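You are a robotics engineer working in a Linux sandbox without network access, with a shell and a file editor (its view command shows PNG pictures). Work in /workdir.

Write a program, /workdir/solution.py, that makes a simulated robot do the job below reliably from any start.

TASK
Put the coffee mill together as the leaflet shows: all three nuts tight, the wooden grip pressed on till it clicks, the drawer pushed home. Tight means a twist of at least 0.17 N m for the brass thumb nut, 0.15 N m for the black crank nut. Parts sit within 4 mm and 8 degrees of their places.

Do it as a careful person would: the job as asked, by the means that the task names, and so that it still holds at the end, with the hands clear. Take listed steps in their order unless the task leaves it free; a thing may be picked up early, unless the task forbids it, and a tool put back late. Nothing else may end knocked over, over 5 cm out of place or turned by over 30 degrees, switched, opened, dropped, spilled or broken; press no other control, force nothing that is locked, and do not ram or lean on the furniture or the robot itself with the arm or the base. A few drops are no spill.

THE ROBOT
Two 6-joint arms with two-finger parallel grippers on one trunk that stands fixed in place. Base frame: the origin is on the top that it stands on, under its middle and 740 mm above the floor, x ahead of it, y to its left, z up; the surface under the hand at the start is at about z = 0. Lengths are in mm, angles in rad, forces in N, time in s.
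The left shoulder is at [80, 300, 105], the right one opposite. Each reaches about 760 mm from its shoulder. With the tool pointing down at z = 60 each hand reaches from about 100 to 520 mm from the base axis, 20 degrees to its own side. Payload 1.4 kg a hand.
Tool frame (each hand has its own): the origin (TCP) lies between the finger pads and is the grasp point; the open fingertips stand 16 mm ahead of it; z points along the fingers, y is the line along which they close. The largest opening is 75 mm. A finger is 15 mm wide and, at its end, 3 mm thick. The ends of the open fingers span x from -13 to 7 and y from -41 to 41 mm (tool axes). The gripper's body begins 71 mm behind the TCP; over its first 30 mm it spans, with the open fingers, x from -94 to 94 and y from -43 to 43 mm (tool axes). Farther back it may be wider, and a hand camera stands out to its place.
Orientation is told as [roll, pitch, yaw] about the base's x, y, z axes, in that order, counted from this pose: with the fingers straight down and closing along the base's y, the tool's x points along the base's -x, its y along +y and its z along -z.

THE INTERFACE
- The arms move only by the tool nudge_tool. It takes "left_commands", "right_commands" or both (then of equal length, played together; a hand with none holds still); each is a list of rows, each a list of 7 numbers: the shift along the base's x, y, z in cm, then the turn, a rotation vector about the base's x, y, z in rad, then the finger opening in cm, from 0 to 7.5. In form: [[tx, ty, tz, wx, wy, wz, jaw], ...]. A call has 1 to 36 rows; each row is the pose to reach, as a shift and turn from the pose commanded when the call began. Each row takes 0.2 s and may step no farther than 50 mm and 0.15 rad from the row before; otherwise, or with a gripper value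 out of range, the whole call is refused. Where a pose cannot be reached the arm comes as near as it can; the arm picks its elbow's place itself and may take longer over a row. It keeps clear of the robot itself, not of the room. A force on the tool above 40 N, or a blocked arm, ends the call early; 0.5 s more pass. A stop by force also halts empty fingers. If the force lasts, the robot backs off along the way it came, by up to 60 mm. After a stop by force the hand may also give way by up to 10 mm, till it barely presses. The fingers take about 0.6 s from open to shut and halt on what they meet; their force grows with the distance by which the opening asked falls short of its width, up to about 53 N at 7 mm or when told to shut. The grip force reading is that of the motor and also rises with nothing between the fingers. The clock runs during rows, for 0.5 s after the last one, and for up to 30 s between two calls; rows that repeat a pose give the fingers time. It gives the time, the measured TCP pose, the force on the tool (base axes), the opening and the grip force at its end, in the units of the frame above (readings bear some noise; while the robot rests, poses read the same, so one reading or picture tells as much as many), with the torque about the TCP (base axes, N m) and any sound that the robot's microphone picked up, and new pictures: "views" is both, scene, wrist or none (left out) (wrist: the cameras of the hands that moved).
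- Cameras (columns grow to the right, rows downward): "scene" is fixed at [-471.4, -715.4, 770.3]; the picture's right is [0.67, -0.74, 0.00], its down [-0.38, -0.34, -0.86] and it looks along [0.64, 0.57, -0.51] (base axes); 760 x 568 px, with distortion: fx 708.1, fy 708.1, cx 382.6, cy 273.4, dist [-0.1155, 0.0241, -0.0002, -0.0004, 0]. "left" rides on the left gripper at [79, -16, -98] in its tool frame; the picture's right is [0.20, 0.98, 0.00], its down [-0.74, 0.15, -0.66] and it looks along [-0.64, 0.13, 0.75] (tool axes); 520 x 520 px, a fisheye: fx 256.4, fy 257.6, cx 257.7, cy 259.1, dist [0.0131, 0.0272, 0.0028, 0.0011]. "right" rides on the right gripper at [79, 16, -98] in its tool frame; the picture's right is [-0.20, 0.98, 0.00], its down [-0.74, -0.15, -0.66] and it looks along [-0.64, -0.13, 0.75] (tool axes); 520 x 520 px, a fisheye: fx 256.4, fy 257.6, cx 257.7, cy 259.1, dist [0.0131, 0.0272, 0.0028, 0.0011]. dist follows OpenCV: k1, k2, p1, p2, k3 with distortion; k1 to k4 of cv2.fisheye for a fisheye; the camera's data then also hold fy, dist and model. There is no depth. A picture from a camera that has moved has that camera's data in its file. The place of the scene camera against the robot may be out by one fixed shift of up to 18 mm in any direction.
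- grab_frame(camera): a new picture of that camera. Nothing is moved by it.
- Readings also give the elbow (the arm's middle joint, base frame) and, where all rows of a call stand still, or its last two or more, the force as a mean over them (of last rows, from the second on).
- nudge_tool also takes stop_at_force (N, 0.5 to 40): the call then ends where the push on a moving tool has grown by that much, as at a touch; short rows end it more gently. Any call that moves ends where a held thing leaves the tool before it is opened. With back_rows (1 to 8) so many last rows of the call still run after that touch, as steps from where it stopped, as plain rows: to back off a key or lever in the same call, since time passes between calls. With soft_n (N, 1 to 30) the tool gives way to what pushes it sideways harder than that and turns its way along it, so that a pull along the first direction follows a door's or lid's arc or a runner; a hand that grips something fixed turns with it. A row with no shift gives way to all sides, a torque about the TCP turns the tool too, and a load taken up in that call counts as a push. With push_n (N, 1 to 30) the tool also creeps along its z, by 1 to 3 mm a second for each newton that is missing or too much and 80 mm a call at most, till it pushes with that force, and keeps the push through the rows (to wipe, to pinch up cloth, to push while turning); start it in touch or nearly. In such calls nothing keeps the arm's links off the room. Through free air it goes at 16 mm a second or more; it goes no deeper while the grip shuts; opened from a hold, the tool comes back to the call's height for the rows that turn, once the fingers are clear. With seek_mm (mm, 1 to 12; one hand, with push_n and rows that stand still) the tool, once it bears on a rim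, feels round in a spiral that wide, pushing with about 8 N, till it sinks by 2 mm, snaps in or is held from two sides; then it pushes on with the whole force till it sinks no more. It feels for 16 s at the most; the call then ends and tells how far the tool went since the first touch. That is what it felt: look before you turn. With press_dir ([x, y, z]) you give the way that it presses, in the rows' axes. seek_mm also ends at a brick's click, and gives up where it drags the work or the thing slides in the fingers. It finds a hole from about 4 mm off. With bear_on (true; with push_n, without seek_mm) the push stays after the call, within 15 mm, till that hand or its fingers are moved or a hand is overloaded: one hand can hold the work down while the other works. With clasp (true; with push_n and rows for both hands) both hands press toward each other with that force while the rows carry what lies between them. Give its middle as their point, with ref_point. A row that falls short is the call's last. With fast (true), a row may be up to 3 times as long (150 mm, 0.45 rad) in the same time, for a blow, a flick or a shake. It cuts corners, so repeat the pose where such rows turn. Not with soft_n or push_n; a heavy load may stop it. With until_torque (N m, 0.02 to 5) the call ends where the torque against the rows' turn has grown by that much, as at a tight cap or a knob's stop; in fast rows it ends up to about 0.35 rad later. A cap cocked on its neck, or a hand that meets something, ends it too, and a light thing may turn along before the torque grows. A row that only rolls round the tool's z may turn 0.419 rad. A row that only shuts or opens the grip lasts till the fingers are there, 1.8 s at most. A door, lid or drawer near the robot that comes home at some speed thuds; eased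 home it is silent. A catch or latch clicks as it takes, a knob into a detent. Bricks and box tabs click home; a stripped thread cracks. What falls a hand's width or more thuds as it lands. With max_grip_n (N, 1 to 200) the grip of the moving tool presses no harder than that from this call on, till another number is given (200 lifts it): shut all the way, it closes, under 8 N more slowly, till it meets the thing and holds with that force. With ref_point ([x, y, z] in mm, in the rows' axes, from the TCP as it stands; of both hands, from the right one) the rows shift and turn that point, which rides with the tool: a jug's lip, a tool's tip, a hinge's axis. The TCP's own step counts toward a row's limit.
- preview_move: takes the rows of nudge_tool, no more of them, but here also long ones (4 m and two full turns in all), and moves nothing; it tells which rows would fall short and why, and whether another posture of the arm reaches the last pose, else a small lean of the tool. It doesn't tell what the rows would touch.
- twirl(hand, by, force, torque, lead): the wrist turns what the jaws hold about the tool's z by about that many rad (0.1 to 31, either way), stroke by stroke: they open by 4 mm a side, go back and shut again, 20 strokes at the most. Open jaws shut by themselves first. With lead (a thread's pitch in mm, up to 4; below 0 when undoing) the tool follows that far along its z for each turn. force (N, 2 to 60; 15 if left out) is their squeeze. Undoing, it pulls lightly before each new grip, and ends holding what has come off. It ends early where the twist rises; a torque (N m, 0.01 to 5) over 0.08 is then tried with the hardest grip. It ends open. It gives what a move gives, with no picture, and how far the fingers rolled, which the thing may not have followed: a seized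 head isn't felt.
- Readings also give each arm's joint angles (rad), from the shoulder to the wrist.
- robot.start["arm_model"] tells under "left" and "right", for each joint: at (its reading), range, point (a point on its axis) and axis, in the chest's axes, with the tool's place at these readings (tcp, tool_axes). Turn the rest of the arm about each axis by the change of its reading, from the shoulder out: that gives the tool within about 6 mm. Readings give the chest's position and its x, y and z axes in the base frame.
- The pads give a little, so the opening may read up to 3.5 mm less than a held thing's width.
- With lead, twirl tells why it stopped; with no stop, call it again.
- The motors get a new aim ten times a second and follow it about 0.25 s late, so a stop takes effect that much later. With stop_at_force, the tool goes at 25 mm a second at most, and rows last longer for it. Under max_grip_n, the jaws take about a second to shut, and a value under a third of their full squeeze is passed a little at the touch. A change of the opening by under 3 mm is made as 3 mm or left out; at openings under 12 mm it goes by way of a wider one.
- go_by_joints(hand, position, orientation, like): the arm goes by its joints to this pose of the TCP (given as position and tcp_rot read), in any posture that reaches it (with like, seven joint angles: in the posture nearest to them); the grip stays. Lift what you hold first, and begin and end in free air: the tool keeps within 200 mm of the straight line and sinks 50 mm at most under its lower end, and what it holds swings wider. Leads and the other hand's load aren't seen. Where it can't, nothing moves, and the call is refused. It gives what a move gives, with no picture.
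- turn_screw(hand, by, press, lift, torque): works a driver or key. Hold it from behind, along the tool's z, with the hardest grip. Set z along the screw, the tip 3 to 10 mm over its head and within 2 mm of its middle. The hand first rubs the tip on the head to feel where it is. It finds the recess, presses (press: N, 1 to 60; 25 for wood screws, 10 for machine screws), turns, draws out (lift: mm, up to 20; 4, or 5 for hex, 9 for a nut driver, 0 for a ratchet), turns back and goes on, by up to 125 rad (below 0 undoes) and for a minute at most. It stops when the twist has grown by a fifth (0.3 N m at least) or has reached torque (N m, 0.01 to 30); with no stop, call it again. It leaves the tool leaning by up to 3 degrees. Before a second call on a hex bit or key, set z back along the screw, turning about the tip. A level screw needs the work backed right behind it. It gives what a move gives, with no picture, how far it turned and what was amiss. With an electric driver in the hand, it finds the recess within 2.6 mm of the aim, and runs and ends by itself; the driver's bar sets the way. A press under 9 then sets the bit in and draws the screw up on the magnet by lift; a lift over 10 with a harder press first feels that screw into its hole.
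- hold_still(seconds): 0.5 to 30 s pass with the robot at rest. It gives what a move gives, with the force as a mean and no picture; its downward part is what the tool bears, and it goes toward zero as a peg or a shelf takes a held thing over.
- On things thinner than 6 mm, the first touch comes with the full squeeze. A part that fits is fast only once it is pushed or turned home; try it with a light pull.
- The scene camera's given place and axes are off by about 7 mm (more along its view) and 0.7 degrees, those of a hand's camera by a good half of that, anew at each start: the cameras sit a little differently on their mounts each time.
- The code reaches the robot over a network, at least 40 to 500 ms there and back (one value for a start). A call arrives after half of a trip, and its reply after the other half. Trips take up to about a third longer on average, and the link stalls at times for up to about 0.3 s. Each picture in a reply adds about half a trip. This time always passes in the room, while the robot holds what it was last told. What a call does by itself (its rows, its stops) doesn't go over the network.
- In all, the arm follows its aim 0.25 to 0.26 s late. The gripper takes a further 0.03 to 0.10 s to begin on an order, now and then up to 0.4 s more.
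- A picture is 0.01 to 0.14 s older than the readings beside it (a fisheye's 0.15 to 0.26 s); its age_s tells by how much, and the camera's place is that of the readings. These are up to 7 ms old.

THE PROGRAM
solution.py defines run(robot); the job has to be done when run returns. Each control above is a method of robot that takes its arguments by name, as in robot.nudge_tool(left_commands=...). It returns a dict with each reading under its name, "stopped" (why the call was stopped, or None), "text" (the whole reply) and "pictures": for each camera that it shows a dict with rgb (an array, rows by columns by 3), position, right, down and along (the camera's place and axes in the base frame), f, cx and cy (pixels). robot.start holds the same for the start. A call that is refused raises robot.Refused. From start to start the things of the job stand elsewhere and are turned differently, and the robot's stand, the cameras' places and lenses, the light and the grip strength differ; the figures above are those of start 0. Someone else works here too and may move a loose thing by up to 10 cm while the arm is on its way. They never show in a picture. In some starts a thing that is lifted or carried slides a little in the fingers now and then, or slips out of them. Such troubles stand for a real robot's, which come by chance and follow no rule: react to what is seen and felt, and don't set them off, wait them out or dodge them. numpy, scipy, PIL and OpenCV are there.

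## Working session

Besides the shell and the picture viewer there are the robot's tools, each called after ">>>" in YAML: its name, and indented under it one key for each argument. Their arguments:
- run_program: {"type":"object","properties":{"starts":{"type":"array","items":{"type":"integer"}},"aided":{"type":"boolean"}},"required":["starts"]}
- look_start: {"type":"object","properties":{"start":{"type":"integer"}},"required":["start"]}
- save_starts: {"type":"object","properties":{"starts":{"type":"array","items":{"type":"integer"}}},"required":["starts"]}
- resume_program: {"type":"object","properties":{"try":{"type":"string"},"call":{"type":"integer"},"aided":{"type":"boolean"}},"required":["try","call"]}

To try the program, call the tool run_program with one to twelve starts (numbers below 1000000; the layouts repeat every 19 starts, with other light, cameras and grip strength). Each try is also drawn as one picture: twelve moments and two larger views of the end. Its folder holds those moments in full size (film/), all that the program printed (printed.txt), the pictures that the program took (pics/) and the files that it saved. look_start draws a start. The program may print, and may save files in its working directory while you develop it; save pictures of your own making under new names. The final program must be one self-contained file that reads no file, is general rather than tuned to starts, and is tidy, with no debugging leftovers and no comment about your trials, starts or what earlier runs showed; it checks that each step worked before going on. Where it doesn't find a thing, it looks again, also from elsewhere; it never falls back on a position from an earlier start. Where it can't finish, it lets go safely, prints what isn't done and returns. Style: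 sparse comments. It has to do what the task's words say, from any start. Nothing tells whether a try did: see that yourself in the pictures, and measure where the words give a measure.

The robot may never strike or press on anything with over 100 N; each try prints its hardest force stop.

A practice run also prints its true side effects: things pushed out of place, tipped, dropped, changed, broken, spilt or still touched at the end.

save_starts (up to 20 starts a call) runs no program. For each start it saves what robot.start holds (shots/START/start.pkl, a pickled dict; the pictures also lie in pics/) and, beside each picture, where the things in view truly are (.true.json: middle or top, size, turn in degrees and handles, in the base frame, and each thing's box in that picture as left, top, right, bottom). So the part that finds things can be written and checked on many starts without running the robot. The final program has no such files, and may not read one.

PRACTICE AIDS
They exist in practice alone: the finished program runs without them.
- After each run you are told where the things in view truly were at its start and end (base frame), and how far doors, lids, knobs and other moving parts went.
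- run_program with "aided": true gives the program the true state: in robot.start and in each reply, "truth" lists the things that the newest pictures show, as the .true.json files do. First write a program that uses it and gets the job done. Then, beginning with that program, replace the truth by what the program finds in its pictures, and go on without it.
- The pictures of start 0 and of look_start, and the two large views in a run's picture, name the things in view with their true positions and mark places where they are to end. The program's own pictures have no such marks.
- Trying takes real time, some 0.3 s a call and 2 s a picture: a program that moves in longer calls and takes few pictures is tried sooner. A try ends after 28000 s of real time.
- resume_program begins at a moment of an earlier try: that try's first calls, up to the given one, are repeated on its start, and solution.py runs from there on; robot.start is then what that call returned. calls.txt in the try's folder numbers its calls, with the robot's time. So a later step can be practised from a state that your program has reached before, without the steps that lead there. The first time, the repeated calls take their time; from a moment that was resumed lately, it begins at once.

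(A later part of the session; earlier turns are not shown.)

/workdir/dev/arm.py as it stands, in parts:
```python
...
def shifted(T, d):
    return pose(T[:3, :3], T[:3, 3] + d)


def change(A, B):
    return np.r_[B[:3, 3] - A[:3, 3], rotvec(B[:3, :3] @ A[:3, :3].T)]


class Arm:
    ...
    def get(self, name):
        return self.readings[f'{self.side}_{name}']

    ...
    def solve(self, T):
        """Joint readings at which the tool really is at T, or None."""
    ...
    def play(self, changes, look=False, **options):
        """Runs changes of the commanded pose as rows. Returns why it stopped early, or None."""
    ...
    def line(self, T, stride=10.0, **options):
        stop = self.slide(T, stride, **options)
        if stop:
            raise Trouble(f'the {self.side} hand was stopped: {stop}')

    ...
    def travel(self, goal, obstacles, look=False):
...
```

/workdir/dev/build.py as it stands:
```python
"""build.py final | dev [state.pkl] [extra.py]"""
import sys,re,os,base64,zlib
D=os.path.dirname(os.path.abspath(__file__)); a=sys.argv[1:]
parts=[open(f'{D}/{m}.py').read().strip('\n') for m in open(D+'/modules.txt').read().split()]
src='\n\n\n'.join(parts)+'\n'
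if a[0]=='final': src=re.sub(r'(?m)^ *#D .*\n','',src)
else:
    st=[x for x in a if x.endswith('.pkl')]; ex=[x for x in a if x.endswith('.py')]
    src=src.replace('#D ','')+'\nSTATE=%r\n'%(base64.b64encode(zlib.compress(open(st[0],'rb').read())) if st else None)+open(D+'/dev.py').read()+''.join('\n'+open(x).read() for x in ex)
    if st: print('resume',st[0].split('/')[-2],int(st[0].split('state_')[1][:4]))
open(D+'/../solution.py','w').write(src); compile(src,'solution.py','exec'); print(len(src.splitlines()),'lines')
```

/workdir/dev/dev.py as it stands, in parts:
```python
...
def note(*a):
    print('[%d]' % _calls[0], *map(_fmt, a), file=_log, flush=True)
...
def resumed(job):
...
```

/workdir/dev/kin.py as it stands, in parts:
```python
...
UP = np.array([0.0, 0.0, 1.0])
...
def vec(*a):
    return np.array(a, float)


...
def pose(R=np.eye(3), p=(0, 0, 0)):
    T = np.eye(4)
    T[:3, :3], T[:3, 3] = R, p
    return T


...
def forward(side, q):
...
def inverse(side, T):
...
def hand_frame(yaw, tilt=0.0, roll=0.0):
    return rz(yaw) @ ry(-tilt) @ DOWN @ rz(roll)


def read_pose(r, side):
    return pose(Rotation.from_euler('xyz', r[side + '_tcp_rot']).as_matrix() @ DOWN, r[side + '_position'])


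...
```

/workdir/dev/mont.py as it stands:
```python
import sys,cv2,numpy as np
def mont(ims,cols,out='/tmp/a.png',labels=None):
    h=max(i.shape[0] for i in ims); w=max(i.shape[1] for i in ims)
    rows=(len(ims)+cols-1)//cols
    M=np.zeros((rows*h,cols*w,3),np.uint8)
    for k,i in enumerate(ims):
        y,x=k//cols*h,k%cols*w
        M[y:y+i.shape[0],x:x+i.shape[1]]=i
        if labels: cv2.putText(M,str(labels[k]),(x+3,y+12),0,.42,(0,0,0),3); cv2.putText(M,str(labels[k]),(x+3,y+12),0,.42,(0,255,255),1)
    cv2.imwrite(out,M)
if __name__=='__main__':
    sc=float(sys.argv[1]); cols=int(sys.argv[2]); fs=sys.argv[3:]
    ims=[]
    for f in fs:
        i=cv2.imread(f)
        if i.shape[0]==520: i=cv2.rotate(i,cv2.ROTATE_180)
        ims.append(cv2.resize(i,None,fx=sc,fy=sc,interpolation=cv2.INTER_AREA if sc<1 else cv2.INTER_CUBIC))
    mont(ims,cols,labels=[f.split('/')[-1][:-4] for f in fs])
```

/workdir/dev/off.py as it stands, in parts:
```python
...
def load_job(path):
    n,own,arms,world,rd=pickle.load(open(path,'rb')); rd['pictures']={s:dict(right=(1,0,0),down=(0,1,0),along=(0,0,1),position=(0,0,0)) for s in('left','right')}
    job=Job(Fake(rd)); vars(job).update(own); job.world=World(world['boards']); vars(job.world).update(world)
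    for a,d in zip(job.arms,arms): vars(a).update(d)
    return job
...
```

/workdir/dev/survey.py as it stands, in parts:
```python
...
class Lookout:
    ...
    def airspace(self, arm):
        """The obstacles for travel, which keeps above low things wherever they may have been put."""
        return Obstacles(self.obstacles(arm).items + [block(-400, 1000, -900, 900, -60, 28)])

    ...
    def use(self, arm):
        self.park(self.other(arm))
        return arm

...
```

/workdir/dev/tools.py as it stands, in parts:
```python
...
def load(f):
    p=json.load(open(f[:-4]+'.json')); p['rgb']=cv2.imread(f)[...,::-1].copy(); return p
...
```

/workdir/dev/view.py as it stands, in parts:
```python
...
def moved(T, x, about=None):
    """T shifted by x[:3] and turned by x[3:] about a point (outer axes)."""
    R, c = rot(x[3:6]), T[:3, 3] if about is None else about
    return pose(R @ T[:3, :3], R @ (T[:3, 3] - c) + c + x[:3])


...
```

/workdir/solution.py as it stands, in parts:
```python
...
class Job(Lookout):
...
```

View /tmp/a.png

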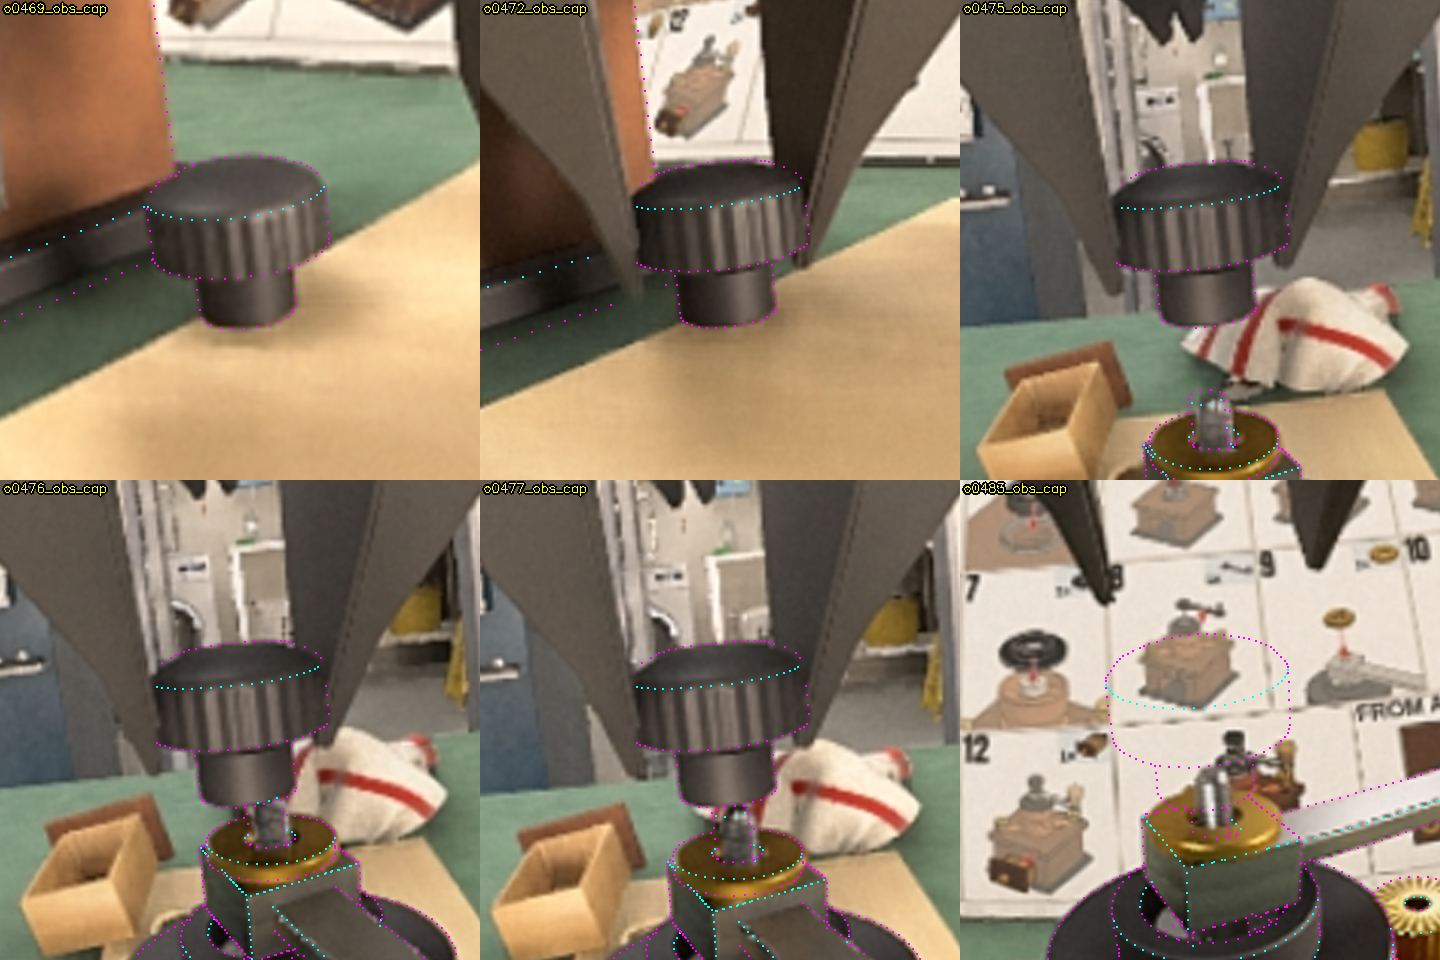

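```bash
cd /workdir/runs; for r in 012 013 014 015 016 017 018 019 020 021 022 023 024 025; do for d in ${r}_*; do [ -f $d/log.txt ] && grep -E "plan |off |down |seek|in hand|first stroke" $d/log.txt | sed -e 's/stopped in row . (\(left\|right\) hand)://' -e 's/; the commanded pose is now the measured one//' -e 's/  */ /g' | cut -c1-170 | sed "s/^/$r /"; done; done | grep -v " off " | tail -70; sed -n 9,15p 026_start3/trace.txt | cut -c1-420
```

```text
012 [44] plan ring left 2.13 10.16 10.00
012 [67] down ring the force on the tool changed by as much as was asked; the commanded pose now lies on the row's line, as far along as the tool got [0.13 0.34 0.39][ 0.2 -0
012 [115] plan spindle left 0.76 10.38 9.42
012 [141] down spindle the force on the tool changed by as much as was asked; the commanded pose now lies on the row's line, as far along as the tool got [ 1.03 -0.59 1.03][-
012 [147] plan hopper left 0.78 20.13 19.58
012 [172] down hopper stopped in row 10 (left hand): the force on the tool changed by as much as was asked; the commanded pose now lies on the row's line, as far along as the
013  arm, aim, seat, plan = job.bring('nut1', choices=grasps('nut', [0]))
014 [179] plan nut1 left 2.05 14.73 14.67
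014 [203] down the force on the tool changed by as much as was asked; the commanded pose now lies on the row's line, as far along as the tool got [-1.75 2.7 6.11][0.5 0.2 0.1
018 [205] ** down None [0.01 1.62 9.56] [2.45 -2.20 0.92] [0.03 -0.01 -0.04] -0.60 23.50 [([310.00 24.00 110.00] [100.00 119.00] 91.00 0)] [[269.00 71.00 49.00]]
018 [207] ** down None [-1.12 0.69 9.48] [1.32 -0.52 0.62] [0.05 -0.01 -0.02] -0.60 23.50 [([309.00 23.00 110.00] [100.00 119.00] 91.00 0)] [[269.00 71.00 49.00]]
018 [209] ** down None [-1.33 0.68 8.64] [-1.25 2.08 -1.08] [0.03 0.00 -0.06] -0.60 23.50 [([309.00 23.00 109.00] [99.00 118.00] 91.00 0)] [[269.00 71.00 49.00]]
018 [211] ** down None [-0.52 -0.18 7.36] [-2.34 2.61 -1.14] [0.08 0.00 0.01] -0.60 23.50 [([310.00 22.00 108.00] [98.00 117.00] 91.00 0)] [[269.00 71.00 49.00]]
018 [213] ** down None [-0.33 -0.45 6.43] [0.02 0.47 1.03] [0.06 -0.01 0.01] -0.60 23.50 [([310.00 22.00 107.00] [97.00 116.00] 91.00 0)] [[269.00 71.00 49.00]]
018 [215] ** down None [-0.33 -0.51 6.39] [1.85 -2.05 7.44] [0.08 0.03 -0.03] -0.60 23.50 [([310.00 22.00 107.00] [97.00 116.00] 91.00 0)] [[269.00 71.00 49.00]]
018 [217] ** down None [-0.28 -0.57 6.4 ] [1.20 -1.93 9.07] [0.09 0.04 0.00] -0.60 23.50 [([310.00 21.00 107.00] [97.00 116.00] 91.00 0)] [[269.00 71.00 49.00]]
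019 [219] ** seek None [ 2.13 -1.78 3.88] [-4.80 6.20 0.90] [0.06 -0.17 0.03] -0.59 23.50 ([([313.00 21.00 105.00] [95.00 114.00] 91.00 0)] [([269.00 71.00 49.00] -93.00)])
021 [178] plan nut1 left 1.75 14.93 15.00 [-2.26 0. 21.68]
021 [190] ** down stopped in row 6 (le [ 0.45 -0.25 7.98] [-3.60 2.50 -1.80] 0.06 -0.59 23.50 ([([312.00 22.00 107.00] [97.00 117.00] 92.00 1)] [([269.00 71.00 49.00] -93.00)
021 [191] seek None [(the left tool went since the first touch [0.00 0.00 -2.30])] 385.40
021 [192] ** seek None [ 0.03 -0.98 2.68] [1.90 -1.10 9.20] -0.06 -0.59 23.50 ([([313.00 22.00 104.00] [95.00 114.00] 92.00 0)] [([269.00 71.00 49.00] -93.00)])
022 [178] plan nut1 left 6.23 15.48 15.00 [-2.26 0. 21.68]
022 [193] down [ 0.17 -0.87 5.63][-0.1 -0.3 -0.1] [-2.90 3.70 -2.60]
022 [194] seek None [(the left tool went since the first touch [-0.10 -0.10 -2.80])] 392.90
023 [178] plan nut1 left 6.27 14.92 15.00 [-2.26 0. 21.68]
023 [187] in hand before lift [-4.78 0.15 -2.77][-0.2 -0.2 0.1]
023 [193] down [-0.51 -1.53 3.42][-0.1 -0.2 -0. ] [2.20 -3.00 3.40]
023 [194] seek None [(the left tool went since the first touch [0.20 -0.20 -3.50])] 394.90
024 [178] plan nut1 left 6.26 15.08 15.00 [-2.26 0. 21.68]
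024 [183] in hand [ 1.62 -0.01 -1.99][-0. 0.8 -0.1] 0.16
024 [190] down [1.39 0.5 5.16][-0.3 -0.5 -0.1] [-1.10 1.60 -1.90]
024 [191] seek None [(the left tool went since the first touch [0.10 0.00 -2.70])] 391.80
024 [282] plan nut2 left 5.28 20.65 20.00 [-2.67 0. 21.54]
024 [288] in hand [ 0.93 0.08 -0.96][-0.2 0.7 0.2] 0.02
024 [294] down [ 0.33 -0.75 9.27][-0.3 -0.6 0. ] [-1.10 1.80 -0.90]
024 [295] seek None [(the left tool went since the first touch [-2.00 0.30 -4.40])] 748.90
024 [365] plan bush left 2.92 13.80 10.00 [-2.17 0. 24.79]
024 [372] in hand [ 1.05 0.14 -0.88][-0.3 3.4 -0.1] 0.01
024 [379] down False [-0.47 -0.7 29.61][ 0.1 0.1 -0.1] [2.20 -3.20 2.20]
024 [382] down False [-0.12 0.36 13.48][-0.2 -0.2 0.1] [2.40 -2.40 1.60]
024 [387] down True [ 0.15 -1.57 1.29][ 0.1 -0.2 -0.1] [-1.60 3.30 -2.20]
024 [412] plan cover left 1.71 19.94 20.00 [-3.32 0. 19.5 ]
024 [416] in hand [4.07 0.03 0.87][-0.2 1.1 -0.5] 0.18
024 [421] down False [ 0.45 -0.28 11.39][ 0.1 0. -0.2] [2.40 -1.60 0.70]
024 [426] down False [-0.58 -0.03 -0.38][-0.4 -0.2 -0.2] [1.30 -1.00 6.20]
025 [430] plan crank left 2.60 17.74 20.00 [-3.32 0. 18.5 ]
025 [435] in hand [ 0.42 -0.07 -0.44][ 0.2 -4.1 -0.4] 0.08
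025 [441] ** down None [-0.61 -1.46 8.62] -9.20 [-0.70 0.40 2.60] 19.70 [([309.00 65.00 175.00] [160.00 191.00] -10.00 1) ([268.00 72.00 118.00] [62.00 173.00] -149.00 0)]
025 [449] ** down stopped in row 3 (le [ 0.75 -0.81 -1.34] -68.56 [-0.10 0.30 -0.20] 19.70 [([283.00 33.00 167.00] [150.00 184.00] -69.00 3) ([268.00 72.00 118.00] [62.00 173
025 [454] plan washer right 2.69 29.74 30.00 [-4.46 0. 11.53]
025 [458] in hand [ 0.37 0.07 -0.74][-0.4 0.3 -0.3] -0.54
025 [465] down True [-0.05 0.54 5.62][-0.1 -0.4 0.2] [0.40 -3.10 -1.60]
476 nudge_tool right (4, [0.02, 0.05, -0.7, 0.01, -0.01, -0.01, 0.0]) {'views': 'wrist'} [271.1, 70.4, 191.4] [3.4, 3.7, 1.6] [-0.03, 0.02, 0.07] 26.2 None {}
477 nudge_tool right (2, [0.32, 0.13, 0.19, 0.01, -0.02, 0.01, 0.0]) {'views': 'wrist'} [273.5, 71.3, 193.4] [-1.2, -2.6, -2.0] [0.01, 0.08, 0.0] 26.2 None {}
478 nudge_tool right (5, [-0.06, -0.01, -0.85, 0.0, -0.0, 0.0, 0.0]) {'views': 'none', 'stop_at_force': 7} [274.5, 73.8, 191.3] [-2.4, -4.2, -3.5] [0.05, 0.0, 0.03] 26.2 stopped in row 5 (right hand): the force on the tool changed by as much as was asked; the commanded pose now lies on the row's line, as far along as the tool got {'stopped in row 5 (right hand)': "the force on the tool changed by as much as was asked
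479 nudge_tool right (2, [0.0, 0.0, 0.0, 0.0, 0.0, 0.0, 0.0]) {'views': 'none', 'push_n': 6, 'seek_mm': 4, 'press_dir': [0, 0, -1]} [278.5, 81.7, 181.5] [0.2, 0.4, 0.7] [-0.06, 0.03, -0.03] 26.2 stopped in row 2 (right hand): it sank and bears again, or is held from two sides; the commanded pose is now the measured one {'the right tool went since the first touch': [1.9, 5.8, -8.9], 'stopped in row 2 (right hand)': 'i
480 nudge_tool right (1, [0.0, 0.0, 0.2, 0.0, 0.0, 0.0, 0.0]) {'views': 'none'} [279.2, 82.3, 183.7] [-2.6, -3.9, -2.9] [0.05, 0.0, 0.02] 26.2 None {}
481 nudge_tool right (15, [0.62, -2.21, 0.49, 0.02, -0.07, -1.6, 0.0]) {'views': 'none', 'until_torque': 0.12} [286.3, 64.3, 188.9] [0.3, -3.4, -2.2] [0.03, 0.0, 0.01] 26.2 None {}
482 nudge_tool right (2, [0.0, 0.0, 0.0, 0.0, 0.0, 0.0, 3.42]) {'views': 'none'} [284.8, 59.4, 188.1] [0.2, -2.0, -0.3] [0.02, 0.03, 0.05] 34.3 None {}
```

```bash
cd /workdir/dev; cat view.py kin.py
```

```text
class View:
    """A picture with its lens, its camera pose and its colour gradients."""

    def __init__(self, pic, C=None):
        self.lens = Lens(pic)
        self.C = camera_pose(pic) if C is None else C
        self.rgb = np.asarray(pic['rgb'])[..., :3].astype(np.float32)
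        smooth = cv2.GaussianBlur(self.rgb, (0, 0), 0.8)
        self.gx = cv2.Sobel(smooth, -1, 1, 0, scale=0.125)
        self.gy = cv2.Sobel(smooth, -1, 0, 1, scale=0.125)
        self.level = cv2.GaussianBlur(smooth.mean(2), (0, 0), 1.5) + 25
        h, w = self.level.shape
        y, x = np.mgrid[:h, :w]
        self.valid = (x > 2) & (y > 2) & (x < w - 3) & (y < h - 3)
        if self.lens.fisheye:
            self.valid &= np.hypot(x - w / 2, y - h / 2) < 0.555 * w
        self.depth = np.where(self.valid, 1e4, 0).astype(np.float32)
        self.depth[372:] = 0
        self.log = np.log(smooth + 4)
        self.screens, self.materials = [], None

    def on_plane(self, uv, z):
        rays = self.lens.rays(uv) @ self.C[:3, :3].T
        return self.C[:3, 3] + rays * (z - self.C[2, 3]) / np.minimum(rays[..., 2:], -1e-3)

    def balance(self, table):
        """Sets the colours against that of the table top, which it measures if enough of it is in view."""
        uv = np.argwhere(self.valid[::5, ::5])[:, ::-1] * 5
        x, y, _ = self.on_plane(uv, 0).T
        colour = self.log[uv[:, 1], uv[:, 0]][(np.abs(x - 290) < 290) & (np.abs(y) < 600)]
        green = colour[(colour[:, 1] - colour[:, 0] > 0.09) & (colour[:, 1] > 3.9)]
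        if len(green) > 250:
            table = np.median(green[green[:, 1] > np.percentile(green[:, 1], 30)], 0)
        r, g, b = (self.log - np.float32(table)).transpose(2, 0, 1)
        self.colour = np.dstack([r - g, b - g, g])
        return table

    def mask_hand(self, mount, gap):
        """Notes for each pixel how far the camera sees before its own hand is in the way."""
        top, bottom = 180, 366
        y, x = np.mgrid[top:bottom:2, :self.depth.shape[1]:2]
        rays = self.lens.rays(np.stack([x, y], -1) + 0.5) @ mount[:3, :3].T
        near = np.full(x.shape, 1e4, np.float32)
        for sign in (1, -1):
            eye, ray = mount[:3, 3] * [1, sign, 1] - [0, gap / 2, 0], rays * [1, sign, 1]
            for part in FINGER.solids:
                slope = ray @ part.planes[:, :3].T + 1e-9
                t = (0.6 - part.planes[:, 3] - part.planes[:, :3] @ eye) / slope
                enter, leave = np.where(slope < 0, t, 0).max(-1), np.where(slope > 0, t, 1e4).min(-1)
                near = np.where(enter < leave, np.minimum(near, enter + 3), near)
        near = cv2.erode(np.kron(near, np.ones((2, 2))).astype(np.float32), np.ones((3, 3), np.uint8))
        self.depth[top:bottom] = np.minimum(self.depth[top:bottom], near[:, :self.depth.shape[1]])
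        self.depth[bottom:] = 0
        self.valid = self.depth > 1e3

    def sees(self, uv, far=1e3):
        h, w = self.depth.shape
        row, col = np.clip(uv[..., 1] + 0.5, 0, h - 1).astype(int), np.clip(uv[..., 0] + 0.5, 0, w - 1).astype(int)
        return self.depth[row, col] > far

    def pixels(self, P):
        return self.lens.project(apply(inv(self.C), P))

    def outline(self, shape, T, others=(), px=3.0):
        """Visible edge samples of a shape whose pose in the camera's frame is T."""
        eye = inv(T)[:3, 3]
        step = px * np.linalg.norm(eye - shape.middle) / self.lens.f[0]
        P, D, kind, index = shape.edges(eye, step)
        Q = apply(T, P)
        uv = self.lens.project(Q)
        along = self.lens.project(Q + 0.1 * D @ T[:3, :3].T) - uv
        size = np.linalg.norm(along, axis=1)
        far = np.linalg.norm(Q, axis=1)
        keep = self.sees(uv, far) & (Q[:, 2] > 5) & (size * far > 0.03 * self.lens.f[0])
        for other, U in [*others, *self.screens]:
            if other is not shape and keep.any():
                Ui = inv(U)
                keep[keep] = ~other.hides(apply(Ui, Q[keep]), Ui[:3, 3])
        along = along[keep] / size[keep, None]
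        return Outline(P[keep], uv[keep], np.c_[-along[:, 1], along[:, 0]], kind[keep], far[keep], index[keep], step)

    def across(self, uv, normal):
        """Gradient across the edge, and how far it stands out as an edge of that direction (0 to 1)."""
        gx, gy = sample(self.gx, uv), sample(self.gy, uv)
        nx, ny = normal[..., :1], normal[..., 1:]
        g2, t2 = ((gx * nx + gy * ny) ** 2).sum(-1), ((gy * nx - gx * ny) ** 2).sum(-1)
        contrast = g2 / (0.055 * sample(self.level, uv)) ** 2
        return np.sqrt(g2), contrast / (1 + contrast) * (g2 / (g2 + t2 + 1e-6)) ** 3

    def peaks(self, line, reach):
        s = np.arange(-reach - 1.0, reach + 2)
        uv = line.uv[:, None] + line.normal[:, None] * s[:, None]
        g, quality = self.across(uv, line.normal[:, None])
        a, b, c = g[:, :-2], g[:, 1:-1], g[:, 2:]
        top = (b > a) & (b >= c) & self.sees(uv[:, 1:-1], line.far[:, None])
        place = s[1:-1] + np.where(top, 0.5 * (a - c) / np.minimum(a - 2 * b + c, -1e-6), 0)
        return place, top * quality[:, 1:-1] * np.sqrt(b / (g.max(1, keepdims=True) + 1e-6))


Outline = namedtuple('Outline', 'points uv normal kind far index step')
Fit = namedtuple('Fit', 'x cov score seen')


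def sample(image, uv):
    flat = np.ascontiguousarray(uv, np.float32).reshape(-1, 2)
    if not len(flat):
        return np.zeros(uv.shape[:-1] + image.shape[2:], np.float32)
    grid = np.resize(flat, (-(-len(flat) // 256), 256, 2))
    out = cv2.remap(image, grid, None, cv2.INTER_LINEAR, borderMode=cv2.BORDER_REPLICATE)
    return out.reshape((-1,) + image.shape[2:])[:len(flat)].reshape(uv.shape[:-1] + image.shape[2:])


def moved(T, x, about=None):
    """T shifted by x[:3] and turned by x[3:] about a point (outer axes)."""
    R, c = rot(x[3:6]), T[:3, 3] if about is None else about
    return pose(R @ T[:3, :3], R @ (T[:3, 3] - c) + c + x[:3])


def match(place, quality, shift, width):
    gap = place - shift[:, None]
    w = quality * np.exp(-0.5 * (gap / width) ** 2)
    total = w.sum(1)
    return (w * place).sum(1) / (total + 1e-9), total / (total + 0.2), total


def fit(items, poses, prior, x=None, reaches=(7, 4, 2, 2)):
    """Edge fit of the (view, shape) items; poses(x) gives their poses in the cameras' frames."""
    prior = np.asarray(prior, float)
    info = np.diag(prior ** -2.0) if prior.ndim == 1 else np.linalg.inv(prior)
    n = len(info)
    x = np.zeros(n) if x is None else np.array(x, float)
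    H, score, seen = info, np.zeros(len(items)), np.zeros(len(items), int)
    for reach in reaches:
        Ts, nudged = poses(x), [poses(x + 1e-4 * e) for e in np.eye(n)]
        J, found, owner, weight = [], [], [], []
        for k, (view, shape) in enumerate(items):
            others = [(s, T) for (v, s), T in zip(items, Ts) if v is view]
            line = view.outline(shape, Ts[k], others)
            dT = np.array([U[k][:3] for U in nudged])
            uv = view.lens.project(line.points @ dT[:, :, :3].transpose(0, 2, 1) + dT[:, None, :, 3])
            J.append(((uv - line.uv) * line.normal).sum(-1).T / 1e-4)
            found.append(view.peaks(line, reach))
            owner.append(np.full(len(line.uv), k))
            weight.append(np.where(line.kind == 2, 1.0, 0.4))
        J, owner, weight = np.vstack(J), np.concatenate(owner), np.concatenate(weight)
        place, quality = (np.vstack(a) for a in zip(*found))
        dx = np.zeros(n)
        for width in np.geomspace(max(reach / 1.6, 1.0), max(reach / 4, 0.7), 8):
            target, w, _ = match(place, quality, J @ dx, width)
            w = w * weight / (2.5 * width ** 2)
            H = info + J.T @ (J * w[:, None])
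            dx = np.linalg.solve(H, J.T @ (w * target) - info @ x)
        x = x + dx
        support = np.minimum(match(place, quality, J @ dx, 0.8)[2], 1)
        seen = np.bincount(owner, minlength=len(items))
        score = np.bincount(owner, support * weight, len(items)) / (np.bincount(owner, weight, len(items)) + 1e-6)
    return Fit(x, np.linalg.inv(H), score, seen)
import numpy as np
import cv2
from collections import namedtuple
from functools import lru_cache
from scipy.spatial import ConvexHull
from scipy.spatial.transform import Rotation

UP = np.array([0.0, 0.0, 1.0])
DOWN = np.diag([-1.0, 1.0, -1.0])
WRIST_TO_TCP = np.array([44.0, 0.0, 166.3])
Q_LOW = np.array([-2.5, -1.5, 0.06, -1.53, -1.5, -2.05])
Q_HIGH = np.array([2.5, 2.03, 3.0, 1.53, 1.5, 2.05])


def vec(*a):
    return np.array(a, float)


def unit(v):
    return v / np.linalg.norm(v)


def rot(w):
    return cv2.Rodrigues(np.asarray(w, float))[0]


def rotvec(R):
    return Rotation.from_matrix(R).as_rotvec()


def rx(a):
    c, s = np.cos(a), np.sin(a)
    return np.array([[1, 0, 0], [0, c, -s], [0, s, c]])


def ry(a):
    c, s = np.cos(a), np.sin(a)
    return np.array([[c, 0, s], [0, 1, 0], [-s, 0, c]])


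def rz(a):
    c, s = np.cos(a), np.sin(a)
    return np.array([[c, -s, 0], [s, c, 0], [0, 0, 1]])


def wrap(a, period=2 * np.pi):
    return (a + period / 2) % period - period / 2


def pose(R=np.eye(3), p=(0, 0, 0)):
    T = np.eye(4)
    T[:3, :3], T[:3, 3] = R, p
    return T


def inv(T):
    return pose(T[:3, :3].T, -T[:3, :3].T @ T[:3, 3])


def apply(T, pts):
    return np.asarray(pts, float) @ T[:3, :3].T + T[:3, 3]


def heading_of(T):
    return np.arctan2(T[1, 0], T[0, 0])


def shoulder(side):
    return vec(60, 300 if side == 'left' else -300, 105)


def forward(side, q):
    A = rz(q[0])
    elbow = shoulder(side) + A @ (vec(20, 0, 0) + ry(q[1]) @ vec(0, 0, 264))
    pitch = elbow + A @ ry(q[1] + q[2]) @ vec(-60, 0, 245)
    B = A @ ry(q[1] + q[2] + q[3])
    R = B @ rx(q[4]) @ rz(q[5])
    return pose(R, pitch + 74 * B[:, 2] + R @ WRIST_TO_TCP)


def inverse(side, T):
    R = T[:3, :3]
    w = T[:3, 3] - R @ WRIST_TO_TCP - shoulder(side)
    q1 = np.arctan2(w[1], w[0])
    L = rz(-q1) @ R
    q5 = -np.arcsin(np.clip(L[1, 2], -1, 1))
    s = np.arctan2(L[0, 2], L[2, 2]) % (2 * np.pi)
    q6 = np.arctan2(L[1, 0], L[1, 1])
    r, z = np.hypot(w[0], w[1]) - 20 - 74 * np.sin(s), w[2] - 74 * np.cos(s)
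    a, b = 264.0, np.hypot(60, 245)
    c = (r * r + z * z - a * a - b * b) / (2 * a * b)
    if abs(c) > 0.995:
        return None
    bend = np.arccos(c)
    q2 = np.arctan2(r, z) - np.arctan2(b * np.sin(bend), a + b * c)
    q3 = bend + np.arctan2(60, 245)
    return vec(q1, q2, q3, s - q2 - q3, q5, q6)


def margin(q):
    return -9.0 if q is None else min((q - Q_LOW).min(), (Q_HIGH - q).min())


def hand_frame(yaw, tilt=0.0, roll=0.0):
    return rz(yaw) @ ry(-tilt) @ DOWN @ rz(roll)


def read_pose(r, side):
    return pose(Rotation.from_euler('xyz', r[side + '_tcp_rot']).as_matrix() @ DOWN, r[side + '_position'])


def read_joints(r, side):
    a = r[side + '_joint angles']
    s = -1 if side == 'left' else 1
    return vec(s * a[0], a[1], a[3], a[4], s * (a[5] - np.pi / 2), s * a[6])
```

```bash
cd /workdir/dev
cat > x3.py <<'E'
def _run(robot):
    job = resumed(Job(robot)); robot = job.robot; w = job.world
    arm = job.arms[0]; job.use(arm); arm.jaw = 0
    data = []
    for p, yaw, tilt in (((330, -130, 24), 0.6, 0.7), ((250, -190, 25), 0.5, 0.25)):
        T = pose(hand_frame(yaw, tilt), p)
        arm.travel(arm.solve(shifted(T, 40 * UP)), job.airspace(arm)); arm.line(T, 5)
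        def rec(x):
            before = read_pose(arm.readings, 'right')
            arm.play([x, x, x])
            data.append((x, before, read_pose(arm.readings, 'right'), arm.get('contact_force'), arm.get('torque'), {k: v for k, v in arm.reply.items() if 'mean' in k}))
            note(x, change(before, read_pose(arm.readings, 'right')), arm.get('contact_force'), arm.get('torque'))
        rec(np.zeros(6))
        for k in range(5): rec(vec(0, 0, -3, 0, 0, 0))
        for j, s in ((0, 4), (1, 4), (3, .03), (4, .03), (5, .04)):
            for g in (1, -2, 1):
                x = np.zeros(6); x[j] = g * s; rec(x)
        for k in range(3): rec(vec(0, 0, 5, 0, 0, 0))
        arm.line(shifted(arm.tool, 40 * UP))
    pickle.dump(data, open('k.pkl', 'wb'))
E
python build.py dev ../runs/025_start3/state_0467_washerdone.pkl x3.py
```

```text
resume 025_start3 467
2181 lines
```

>>> resume_program:
  try: "025_start3"
  call: 467
  aided: false

```text
start 3: the program ran to its end; ended at 1357 s after 54 calls; force stops 1, the hardest at 46 N; side effects: none; picture: runs/027_start3/film.png
truly, at the start (base frame, mm): coffee mill body middle [269.0, 71.0, 49.0], turned -93.0 degrees; ring burr middle [225.0, 187.0, 16.0], turned 28.0 degrees; burr spindle middle [230.0, 295.0, 64.0], turned -90.0 degrees; copper hopper middle [360.0, 247.0, 34.0], turned 150.0 degrees; spindle bush middle [185.0, -182.0, 17.0], turned -90.0 degrees; hopper cover middle [277.0, -110.0, 15.0], turned -90.0 degrees; mill crank middle [340.0, -177.0, 23.0], turned -90.0 degrees; brass washer middle [280.0, -245.0, 18.0], turned -90.0 degrees; grounds drawer middle [172.0, 389.0, 30.0], turned 175.0 degrees; brass thumb nut middle [342.0, -51.0, 18.0], turned -25.0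 degrees; brass thumb nut middle [227.0, -184.0, 18.0], turned 37.0 degrees; black crank nut middle [282.0, -46.0, 20.0], turned -9.0 degrees; wooden crank grip middle [406.0, -174.0, 13.0], turned -83.0 degrees; table football ball middle [354.0, -357.0, 22.0], turned 106.0 degrees; small ball dish middle [354.0, -357.0, 10.0], turned -74.0 degrees; burr board middle [280.0, 300.0, 17.0], turned -90.0 degrees
truly, at the end (base frame, mm): coffee mill body middle [268.0, 72.0, 49.0], turned -93.0 degrees; burr spindle middle [268.0, 72.0, 118.0], turned -158.0 degrees; copper hopper middle [268.0, 72.0, 110.0], turned 132.0 degrees; hopper cover middle [268.0, 73.0, 143.0], turned -76.0 degrees; mill crank middle [284.0, 32.0, 162.0], turned -68.0 degrees; brass washer middle [268.0, 71.0, 164.0], turned -45.0 degrees; grounds drawer middle [172.0, 389.0, 30.0], turned 175.0 degrees; brass thumb nut middle [223.0, 121.0, 99.0], turned 142.0 degrees; brass thumb nut middle [313.0, 23.0, 98.0], turned 98.0 degrees; black crank nut middle [283.0, -46.0, 20.0], turned -9.0 degrees; crank board middle [281.0, -160.0, 10.0], turned -90.0 degrees; table football ball middle [354.0, -357.0, 22.0], turned 106.0 degrees; small ball dish middle [354.0, -357.0, 10.0], turned -74.0 degrees; red-striped towel middle [346.0, 521.0, 20.0], its own corners [[441.0, 598.0, 2.0], [374.0, 513.0, 1.0], [283.0, 443.0, 1.0], [299.0, 630.0, 1.0]], 24% lying open; burr board middle [280.0, 300.0, 17.0], turned -90.0 degrees; coffee mill leaflet middle [568.0, 74.0, 133.0], turned -91.0 degrees
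```

```bash
cd /workdir/dev; cat ../runs/027_start3/log.txt | sed 's/  */ /g' | cut -c1-150; cat > t16.py <<'E'
from off import *
import pickle
g = load_job(None) if False else None
E
cat off.py | head -50
```

```text
[470] [0. 0. 0.][0. 0. 0.] [0.8 0.4 0.2][ 0.2 -0.3 -0. ] [-0.60 -0.40 2.90] [-0.05 0.08 0.05]
[471] [ 0. 0. -3.][0. 0. 0.] [ 2.9 2.1 -0.6][ 0.4 -0.7 -0.1] [-1.20 0.20 5.00] [-0.05 0.06 0.05]
[472] [ 0. 0. -3.][0. 0. 0.] [ 3.2 1.6 -0.6][ 0.5 -0.9 0. ] [-1.90 -1.00 7.90] [-0.01 0.03 0.06]
[473] [ 0. 0. -3.][0. 0. 0.] [ 2. 1.6 -0.3][ 0.4 -0.7 -0.1] [-2.10 -2.30 9.00] [0.02 0.04 0.03]
[474] [ 0. 0. -3.][0. 0. 0.] [ 4. 2. -0.7][ 0.7 -0.9 0.1] [-3.60 -2.10 11.80] [-0.06 0.03 0.02]
[475] [ 0. 0. -3.][0. 0. 0.] [ 2.9 1.8 -0.5][ 0.5 -0.9 0. ] [-4.40 -1.90 14.40] [0.00 -0.04 0.04]
[476] [4. 0. 0.][0. 0. 0.] [2.6 0.7 0.2][ 0.1 0.2 -0.2] [-5.40 -2.60 13.20] [-0.04 -0.03 0.03]
[477] [-8. 0. 0.][0. 0. 0.] [-2.3 1.2 0.3][ 0.3 -1.1 0.3] [4.70 1.40 3.60] [0.05 -0.13 -0.01]
[478] [4. 0. 0.][0. 0. 0.] [ 1. -1.6 -0.5][-0.3 0.5 -0.3] [-5.20 -2.00 10.90] [0.05 -0.10 0.01]
[479] [0. 4. 0.][0. 0. 0.] [-0.2 3. 0. ][-0.4 -0.2 0. ] [-4.20 -3.90 12.10] [0.05 0.02 0.08]
[480] [ 0. -8. 0.][0. 0. 0.] [ 0.8 -3.7 0.5][ 1. 0.3 -0.3] [2.90 2.30 3.90] [0.05 -0.04 -0.07]
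[481] [0. 4. 0.][0. 0. 0.] [-1.1 1.9 -0.3][-0.3 -0. 0.2] [-3.50 -3.00 9.90] [0.06 -0.06 0.05]
[482] [0. 0. 0.][1.7 0. 0. ] [ 1. -1.4 0. ][ 1.5 -0.1 0.1] [1.50 0.60 6.10] [-0.03 -0.03 -0.04]
[483] [0. 0. 0.][-3.4 0. 0. ] [-0.7 3.4 0.3][-2.5 -0. 0.1] [-3.80 -2.00 7.80] [0.08 -0.07 0.07]
[484] [0. 0. 0.][1.7 0. 0. ] [ 0.7 -1.2 -0.2][ 1.1 -0.2 -0.2] [1.80 1.20 7.70] [-0.02 -0.05 0.00]
[485] [0. 0. 0.][0. 1.7 0. ] [0.4 0. 0.2][0.1 1.4 0.1] [-3.00 -0.70 6.50] [0.00 -0.08 0.04]
[486] [0. 0. 0.][ 0. -3.4 0. ] [-2.4 -1. -0.4][ 0.3 -2.4 -0. ] [1.90 -0.10 6.50] [0.07 0.00 0.03]
[487] [0. 0. 0.][0. 1.7 0. ] [ 2.3 -0.5 0.4][-0.4 1. -0.3] [-1.60 0.80 6.20] [0.01 -0.11 -0.02]
[488] [0. 0. 0.][0. 0. 2.3] [ 0.1 0. -0.2][-0. -0. 1.9] [-2.70 -0.10 7.70] [0.02 -0.07 -0.04]
[489] [0. 0. 0.][ 0. 0. -4.6] [-0.7 1.2 0.1][ 0.5 0.2 -3.3] [-0.40 0.50 7.30] [0.05 -0.10 0.04]
[490] [0. 0. 0.][0. 0. 2.3] [ 0.7 -1.2 0.2][-0.1 -0. 1. ] [0.70 1.30 6.90] [0.02 -0.06 -0.05]
[491] [0. 0. 5.][0. 0. 0.] [-3.9 -1.5 0.7][-0.6 1. 0.2] [0.90 0.20 0.90] [0.09 -0.07 -0.05]
[492] [0. 0. 5.][0. 0. 0.] [-4.4 -3.2 0.7][-0.8 1.3 -0.1] [2.10 -0.20 -1.30] [0.06 -0.06 0.01]
[493] [0. 0. 5.][0. 0. 0.] [-4.9 -3.4 0.7][-0.9 1.4 -0.1] [0.40 1.50 -1.70] [0.01 -0.06 -0.01]
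[497] [0. 0. 0.][0. 0. 0.] [0. 0. 0.][ 0. -0. 0.] [2.00 0.20 5.20] [0.00 0.06 0.05]
[498] [ 0. 0. -3.][0. 0. 0.] [-0.1 -0.2 -0.7][ 0.1 -0.1 -0.1] [-0.10 0.00 16.30] [-0.02 0.06 0.03]
[499] [ 0. 0. -3.][0. 0. 0.] [-0.4 -0.2 -1. ][0. 0. 0.] [-1.40 -0.60 23.10] [-0.01 0.06 0.07]
[500] [ 0. 0. -3.][0. 0. 0.] [-2. -1. -2.5][-0.2 0.4 -0. ] [-4.50 -0.80 28.10] [-0.01 0.08 0.05]
[501] [ 0. 0. -3.][0. 0. 0.] [-0.6 0. -0.5][-0.1 0.1 0. ] [-2.90 -1.60 35.70] [0.06 0.06 0.01]
[502] [ 0. 0. -3.][0. 0. 0.] [3.1 1.1 3.9][ 0.3 -0.8 0. ] [-2.10 -1.10 19.60] [0.05 0.00 0.00]
[503] [4. 0. 0.][0. 0. 0.] [ 0.7 -0.4 -0.1][-0. 0.8 -0.4] [-2.80 -0.30 17.90] [0.02 -0.01 -0.03]
[504] [-8. 0. 0.][0. 0. 0.] [-1.1 1. 0. ][ 0.3 -1.4 0.7] [1.20 -0.90 17.70] [0.06 0.05 0.03]
[505] [4. 0. 0.][0. 0. 0.] [ 0.1 -0.5 -0.4][-0.3 0.5 -0.2] [-1.60 0.30 19.20] [0.05 0.03 0.00]
[506] [0. 4. 0.][0. 0. 0.] [-0.2 1.3 0. ][-0.4 0.2 0.5] [-0.50 -2.80 18.90] [0.07 0.00 0.08]
[507] [ 0. -8. 0.][0. 0. 0.] [ 0.7 -2.2 0.5][ 1.2 -0.2 -1.1] [-0.80 2.00 20.80] [0.00 0.06 -0.04]
[508] [0. 4. 0.][0. 0. 0.] [-0.3 1.4 -0.1][-0.4 0.1 0.6] [-1.70 -1.80 18.00] [0.05 -0.01 0.02]
[509] [0. 0. 0.][1.7 0. 0. ] [ 0.2 -0.8 0.1][ 1.1 -0.2 -0.6] [-0.10 0.30 17.00] [-0.03 0.00 -0.07]
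[510] [0. 0. 0.][-3.4 0. 0. ] [-0.1 1.1 0.4][-2.8 0.2 1.2] [0.20 0.10 17.70] [0.04 0.02 0.02]
[511] [0. 0. 0.][1.7 0. 0. ] [ 0.6 -0.8 -0.3][ 1.1 -0.2 -0.7] [0.20 1.60 16.90] [0.00 -0.02 0.01]
[512] [0. 0. 0.][0. 1.7 0. ] [ 0.3 0. -0.2][ 0.3 1.4 -0.5] [-2.10 0.30 18.00] [0.02 -0.04 -0.05]
[513] [0. 0. 0.][ 0. -3.4 0. ] [-1.3 0.4 -0.1][ 0.4 -2.6 0.8] [0.50 -0.70 17.80] [0.06 0.08 -0.02]
[514] [0. 0. 0.][0. 1.7 0. ] [ 0.5 -0.3 0.4][-0.6 1.1 -0.2] [-2.30 -0.30 17.10] [0.10 -0.02 -0.04]
[515] [0. 0. 0.][0. 0. 2.3] [-0.1 0.5 0. ][0.1 0.1 1.5] [-0.30 0.20 18.30] [0.01 0.02 -0.05]
[516] [0. 0. 0.][ 0. 0. -4.6] [ 0.1 -0.3 -0.5][ 0.1 0.4 -2.9] [-1.00 -1.50 19.10] [0.04 -0.04 0.05]
[517] [0. 0. 0.][0. 0. 2.3] [0.1 0.1 0.4][ 0.2 -0. 0.7] [-2.70 -0.40 18.30] [0.05 -0.06 -0.10]
[518] [0. 0. 5.][0. 0. 0.] [0.3 0.3 0.8][-0.1 -0.1 0.2] [-1.50 -1.50 0.50] [0.03 -0.03 -0.02]
[519] [0. 0. 5.][0. 0. 0.] [-3. -1.5 3.9][-0.4 0.7 0.1] [0.70 -0.40 -2.10] [0.00 -0.07 -0.05]
[520] [0. 0. 5.][0. 0. 0.] [-0.4 0.3 4.7][-0.1 0.1 0.1] [1.00 -0.40 -2.30] [0.04 -0.02 -0.03]
import json,pickle,glob,sys,os,time
D=os.path.dirname(os.path.abspath(__file__))
MODULES=[m for m in open(D+'/modules.txt').read().split() if os.path.exists(f'{D}/{m}.py')]
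for _m in MODULES: exec(compile(open(f'{D}/{_m}.py').read(),f'{D}/{_m}.py','exec'))
from mont import mont
np.set_printoptions(precision=2,suppress=True,linewidth=170)
cv2.setNumThreads(1)
LOGS={int(f.split('start')[1].split('/')[0])%19:f for f in glob.glob(D+'/../runs/00[789]_start*/log.pkl')}
KIND={'coffee mill body':'body','ring burr':'ring','burr spindle':'spindle','copper hopper':'hopper','spindle bush':'bush','hopper cover':'cover','mill crank':'crank','brass washer':'washer','grounds drawer':'drawer','brass thumb nut':'nut','black crank nut':'cap','wooden crank grip':'grip','burr board':'burr board','crank board':'crank board','coffee mill leaflet':'leaflet','small ball dish':'dish'}
class Fake:
    Refused=ValueError
    def __init__(s,start): s.start=start
def truths(replies):
    out={}
    for r in replies:
        for t in r.get('truth',[]):
            if t['name'] in KIND and not any(np.hypot(*(np.array(u['centre'])-t['centre'])[:2])<8 for u in out.get(KIND[t['name']],[])): out.setdefault(KIND[t['name']],[]).append(t)
    return out
def draw(view,objs,centre=None,half=None,size=520,gamma=1):
    C=view.C; Ts=[(s,inv(C)@T) for s,T in objs]
    if centre is None: c=vec(view.rgb.shape[1]/2,view.rgb.shape[0]/2); hp=c[0]
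    else:
        c=view.lens.project(apply(inv(C),centre)); hp=half*view.lens.f[0]/np.linalg.norm(centre-C[:3,3])
    k=size/2/hp*(-1 if view.lens.fisheye else 1)
    A=np.array([[k,0,size/2-k*c[0]],[0,k,size/2-k*c[1]]])
    im=cv2.warpAffine((255*np.clip(view.rgb[...,::-1]/255,0,1)**gamma).astype(np.uint8),A,(size,size),flags=cv2.INTER_CUBIC)
    w=2 if abs(k)>2.5 else 1
    for s,T in Ts:
        l=view.outline(s,T,Ts)
        for (u,v),kd in zip(l.uv@A[:,:2].T+A[:,2],l.kind):
            if 0<=u<size-1 and 0<=v<size-1: im[int(v):int(v)+w,int(u):int(u)+w]=(255,0,255) if kd==2 else (255,255,0)
    return im
def note(*a): print(*a)
def load_job(path):
    n,own,arms,world,rd=pickle.load(open(path,'rb')); rd['pictures']={s:dict(right=(1,0,0),down=(0,1,0),along=(0,0,1),position=(0,0,0)) for s in('left','right')}
    job=Job(Fake(rd)); vars(job).update(own); job.world=World(world['boards']); vars(job.world).update(world)
    for a,d in zip(job.arms,arms): vars(a).update(d)
    return job
def load_view(job,run,pic,pk):
    """pic: pics/NNN_side (no ext), pk: oNNNN_tag.pkl"""
    d=json.load(open(f'{run}/pics/{pic}.json')); d['rgb']=cv2.imread(f'{run}/pics/{pic}.png')[...,::-1]
    side,q,gap,C,mount,things,held=pickle.load(open(f'{run}/{pk}','rb')); v=View(d,C); v.arm=job.arms[side=='left']; v.q,v.gap=q,gap
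    v.mask_hand(mount,gap); v.balance(v.arm.table); v.things=things
    return v
```

```bash
cd /workdir/dev; cat > t16.py <<'E'
from off import *
data = pickle.load(open('../runs/027_start3/k.pkl','rb'))
def jac(side,q):
    T=forward(side,q); return np.array([change(T,forward(side,q+1e-5*e))/1e-5 for e in np.eye(6)]).T
for part in (data[:24], data[24:29]):
    cmd=part[0][2]; E=[];Tq=[]
    for x,b,a,F,M,mean in part:
        cmd=moved(cmd,x); q=inverse('right',a); J=jac('right',q)
        Fm=mean.get('right_contact_force_mean',F) if 0 else F
        E.append(inverse('right',cmd)-q); Tq.append(-J.T@np.r_[np.array(Fm)/1000,M])
    E=np.array(E);Tq=np.array(Tq)
    print(part[0][5].keys())
    for j in range(6):
        k,c=np.polyfit(E[:,j],Tq[:,j],1); r=np.corrcoef(E[:,j],Tq[:,j])[0,1]
        print(j,'K %.1f off %.2f r %.2f range %.3f'%(k,c,r,np.ptp(E[:,j])), 'tau range %.2f'%np.ptp(Tq[:,j]))
    print(np.c_[E[:6]*1000,Tq[:6]])
E
OMP_NUM_THREADS=1 python t16.py
```

```text
dict_keys(['left_mean force', 'right_mean force'])
0 K 16.0 off -0.06 r 0.15 range 0.010 tau range 0.91
1 K 243.1 off 1.36 r 0.82 range 0.015 tau range 4.51
2 K 189.8 off 1.50 r 0.72 range 0.015 tau range 3.52
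3 K 8.9 off 0.06 r 0.55 range 0.096 tau range 1.52
4 K -1.1 off 0.03 r -0.05 range 0.024 tau range 0.43
5 K 4.6 off 0.04 r 0.68 range 0.021 tau range 0.16
[[ 0.    0.    0.    0.    0.    0.   -0.04  0.71  0.61  0.07  0.02  0.04]
 [-1.93 -0.67  4.86  8.93 -2.37 -2.16 -0.3   1.35  1.25  0.3   0.15  0.01]
 [-0.73  1.45  4.45 25.26 -1.23 -0.57 -0.1   2.19  1.84  0.45  0.06  0.04]
 [-3.    6.1   5.2  33.99 -4.46 -3.81  0.26  2.48  1.93  0.44 -0.11  0.04]
 [ 0.2   4.25  6.76 53.12  0.45 -1.62 -0.03  3.25  2.44  0.55 -0.01  0.04]
 [ 0.18  6.42  5.86 69.91  0.89 -1.16 -0.25  4.15  3.22  0.91  0.12  0.02]]
dict_keys(['left_mean force', 'right_mean force'])
0 K -41.8 off -0.07 r -0.19 range 0.002 tau range 0.45
1 K 265.8 off 1.14 r 1.00 range 0.020 tau range 5.41
2 K 334.9 off 2.03 r 1.00 range 0.015 tau range 5.31
3 K 30.9 off 0.27 r 0.89 range 0.043 tau range 1.49
4 K -41.9 off -0.06 r -0.10 range 0.001 tau range 0.24
5 K 19.0 off 0.07 r 0.53 range 0.002 tau range 0.07
[[  0.     0.     0.     0.     0.     0.     0.11   1.11   1.81   0.42  -0.12   0.09]
 [  0.64   6.79   4.31  -9.1   -0.03  -0.36  -0.04   3.1    3.76  -0.02  -0.07   0.05]
 [  0.56  12.34   8.41 -18.76  -0.05  -0.44  -0.09   4.3    4.87  -0.33  -0.07   0.09]
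 [  0.02  14.74   8.76 -29.52  -0.3   -0.94  -0.34   4.94   4.97  -1.07   0.12   0.02]
 [ -1.3   19.85  15.48 -43.4   -0.58  -2.24   0.01   6.52   7.12  -0.78  -0.12   0.04]]
```

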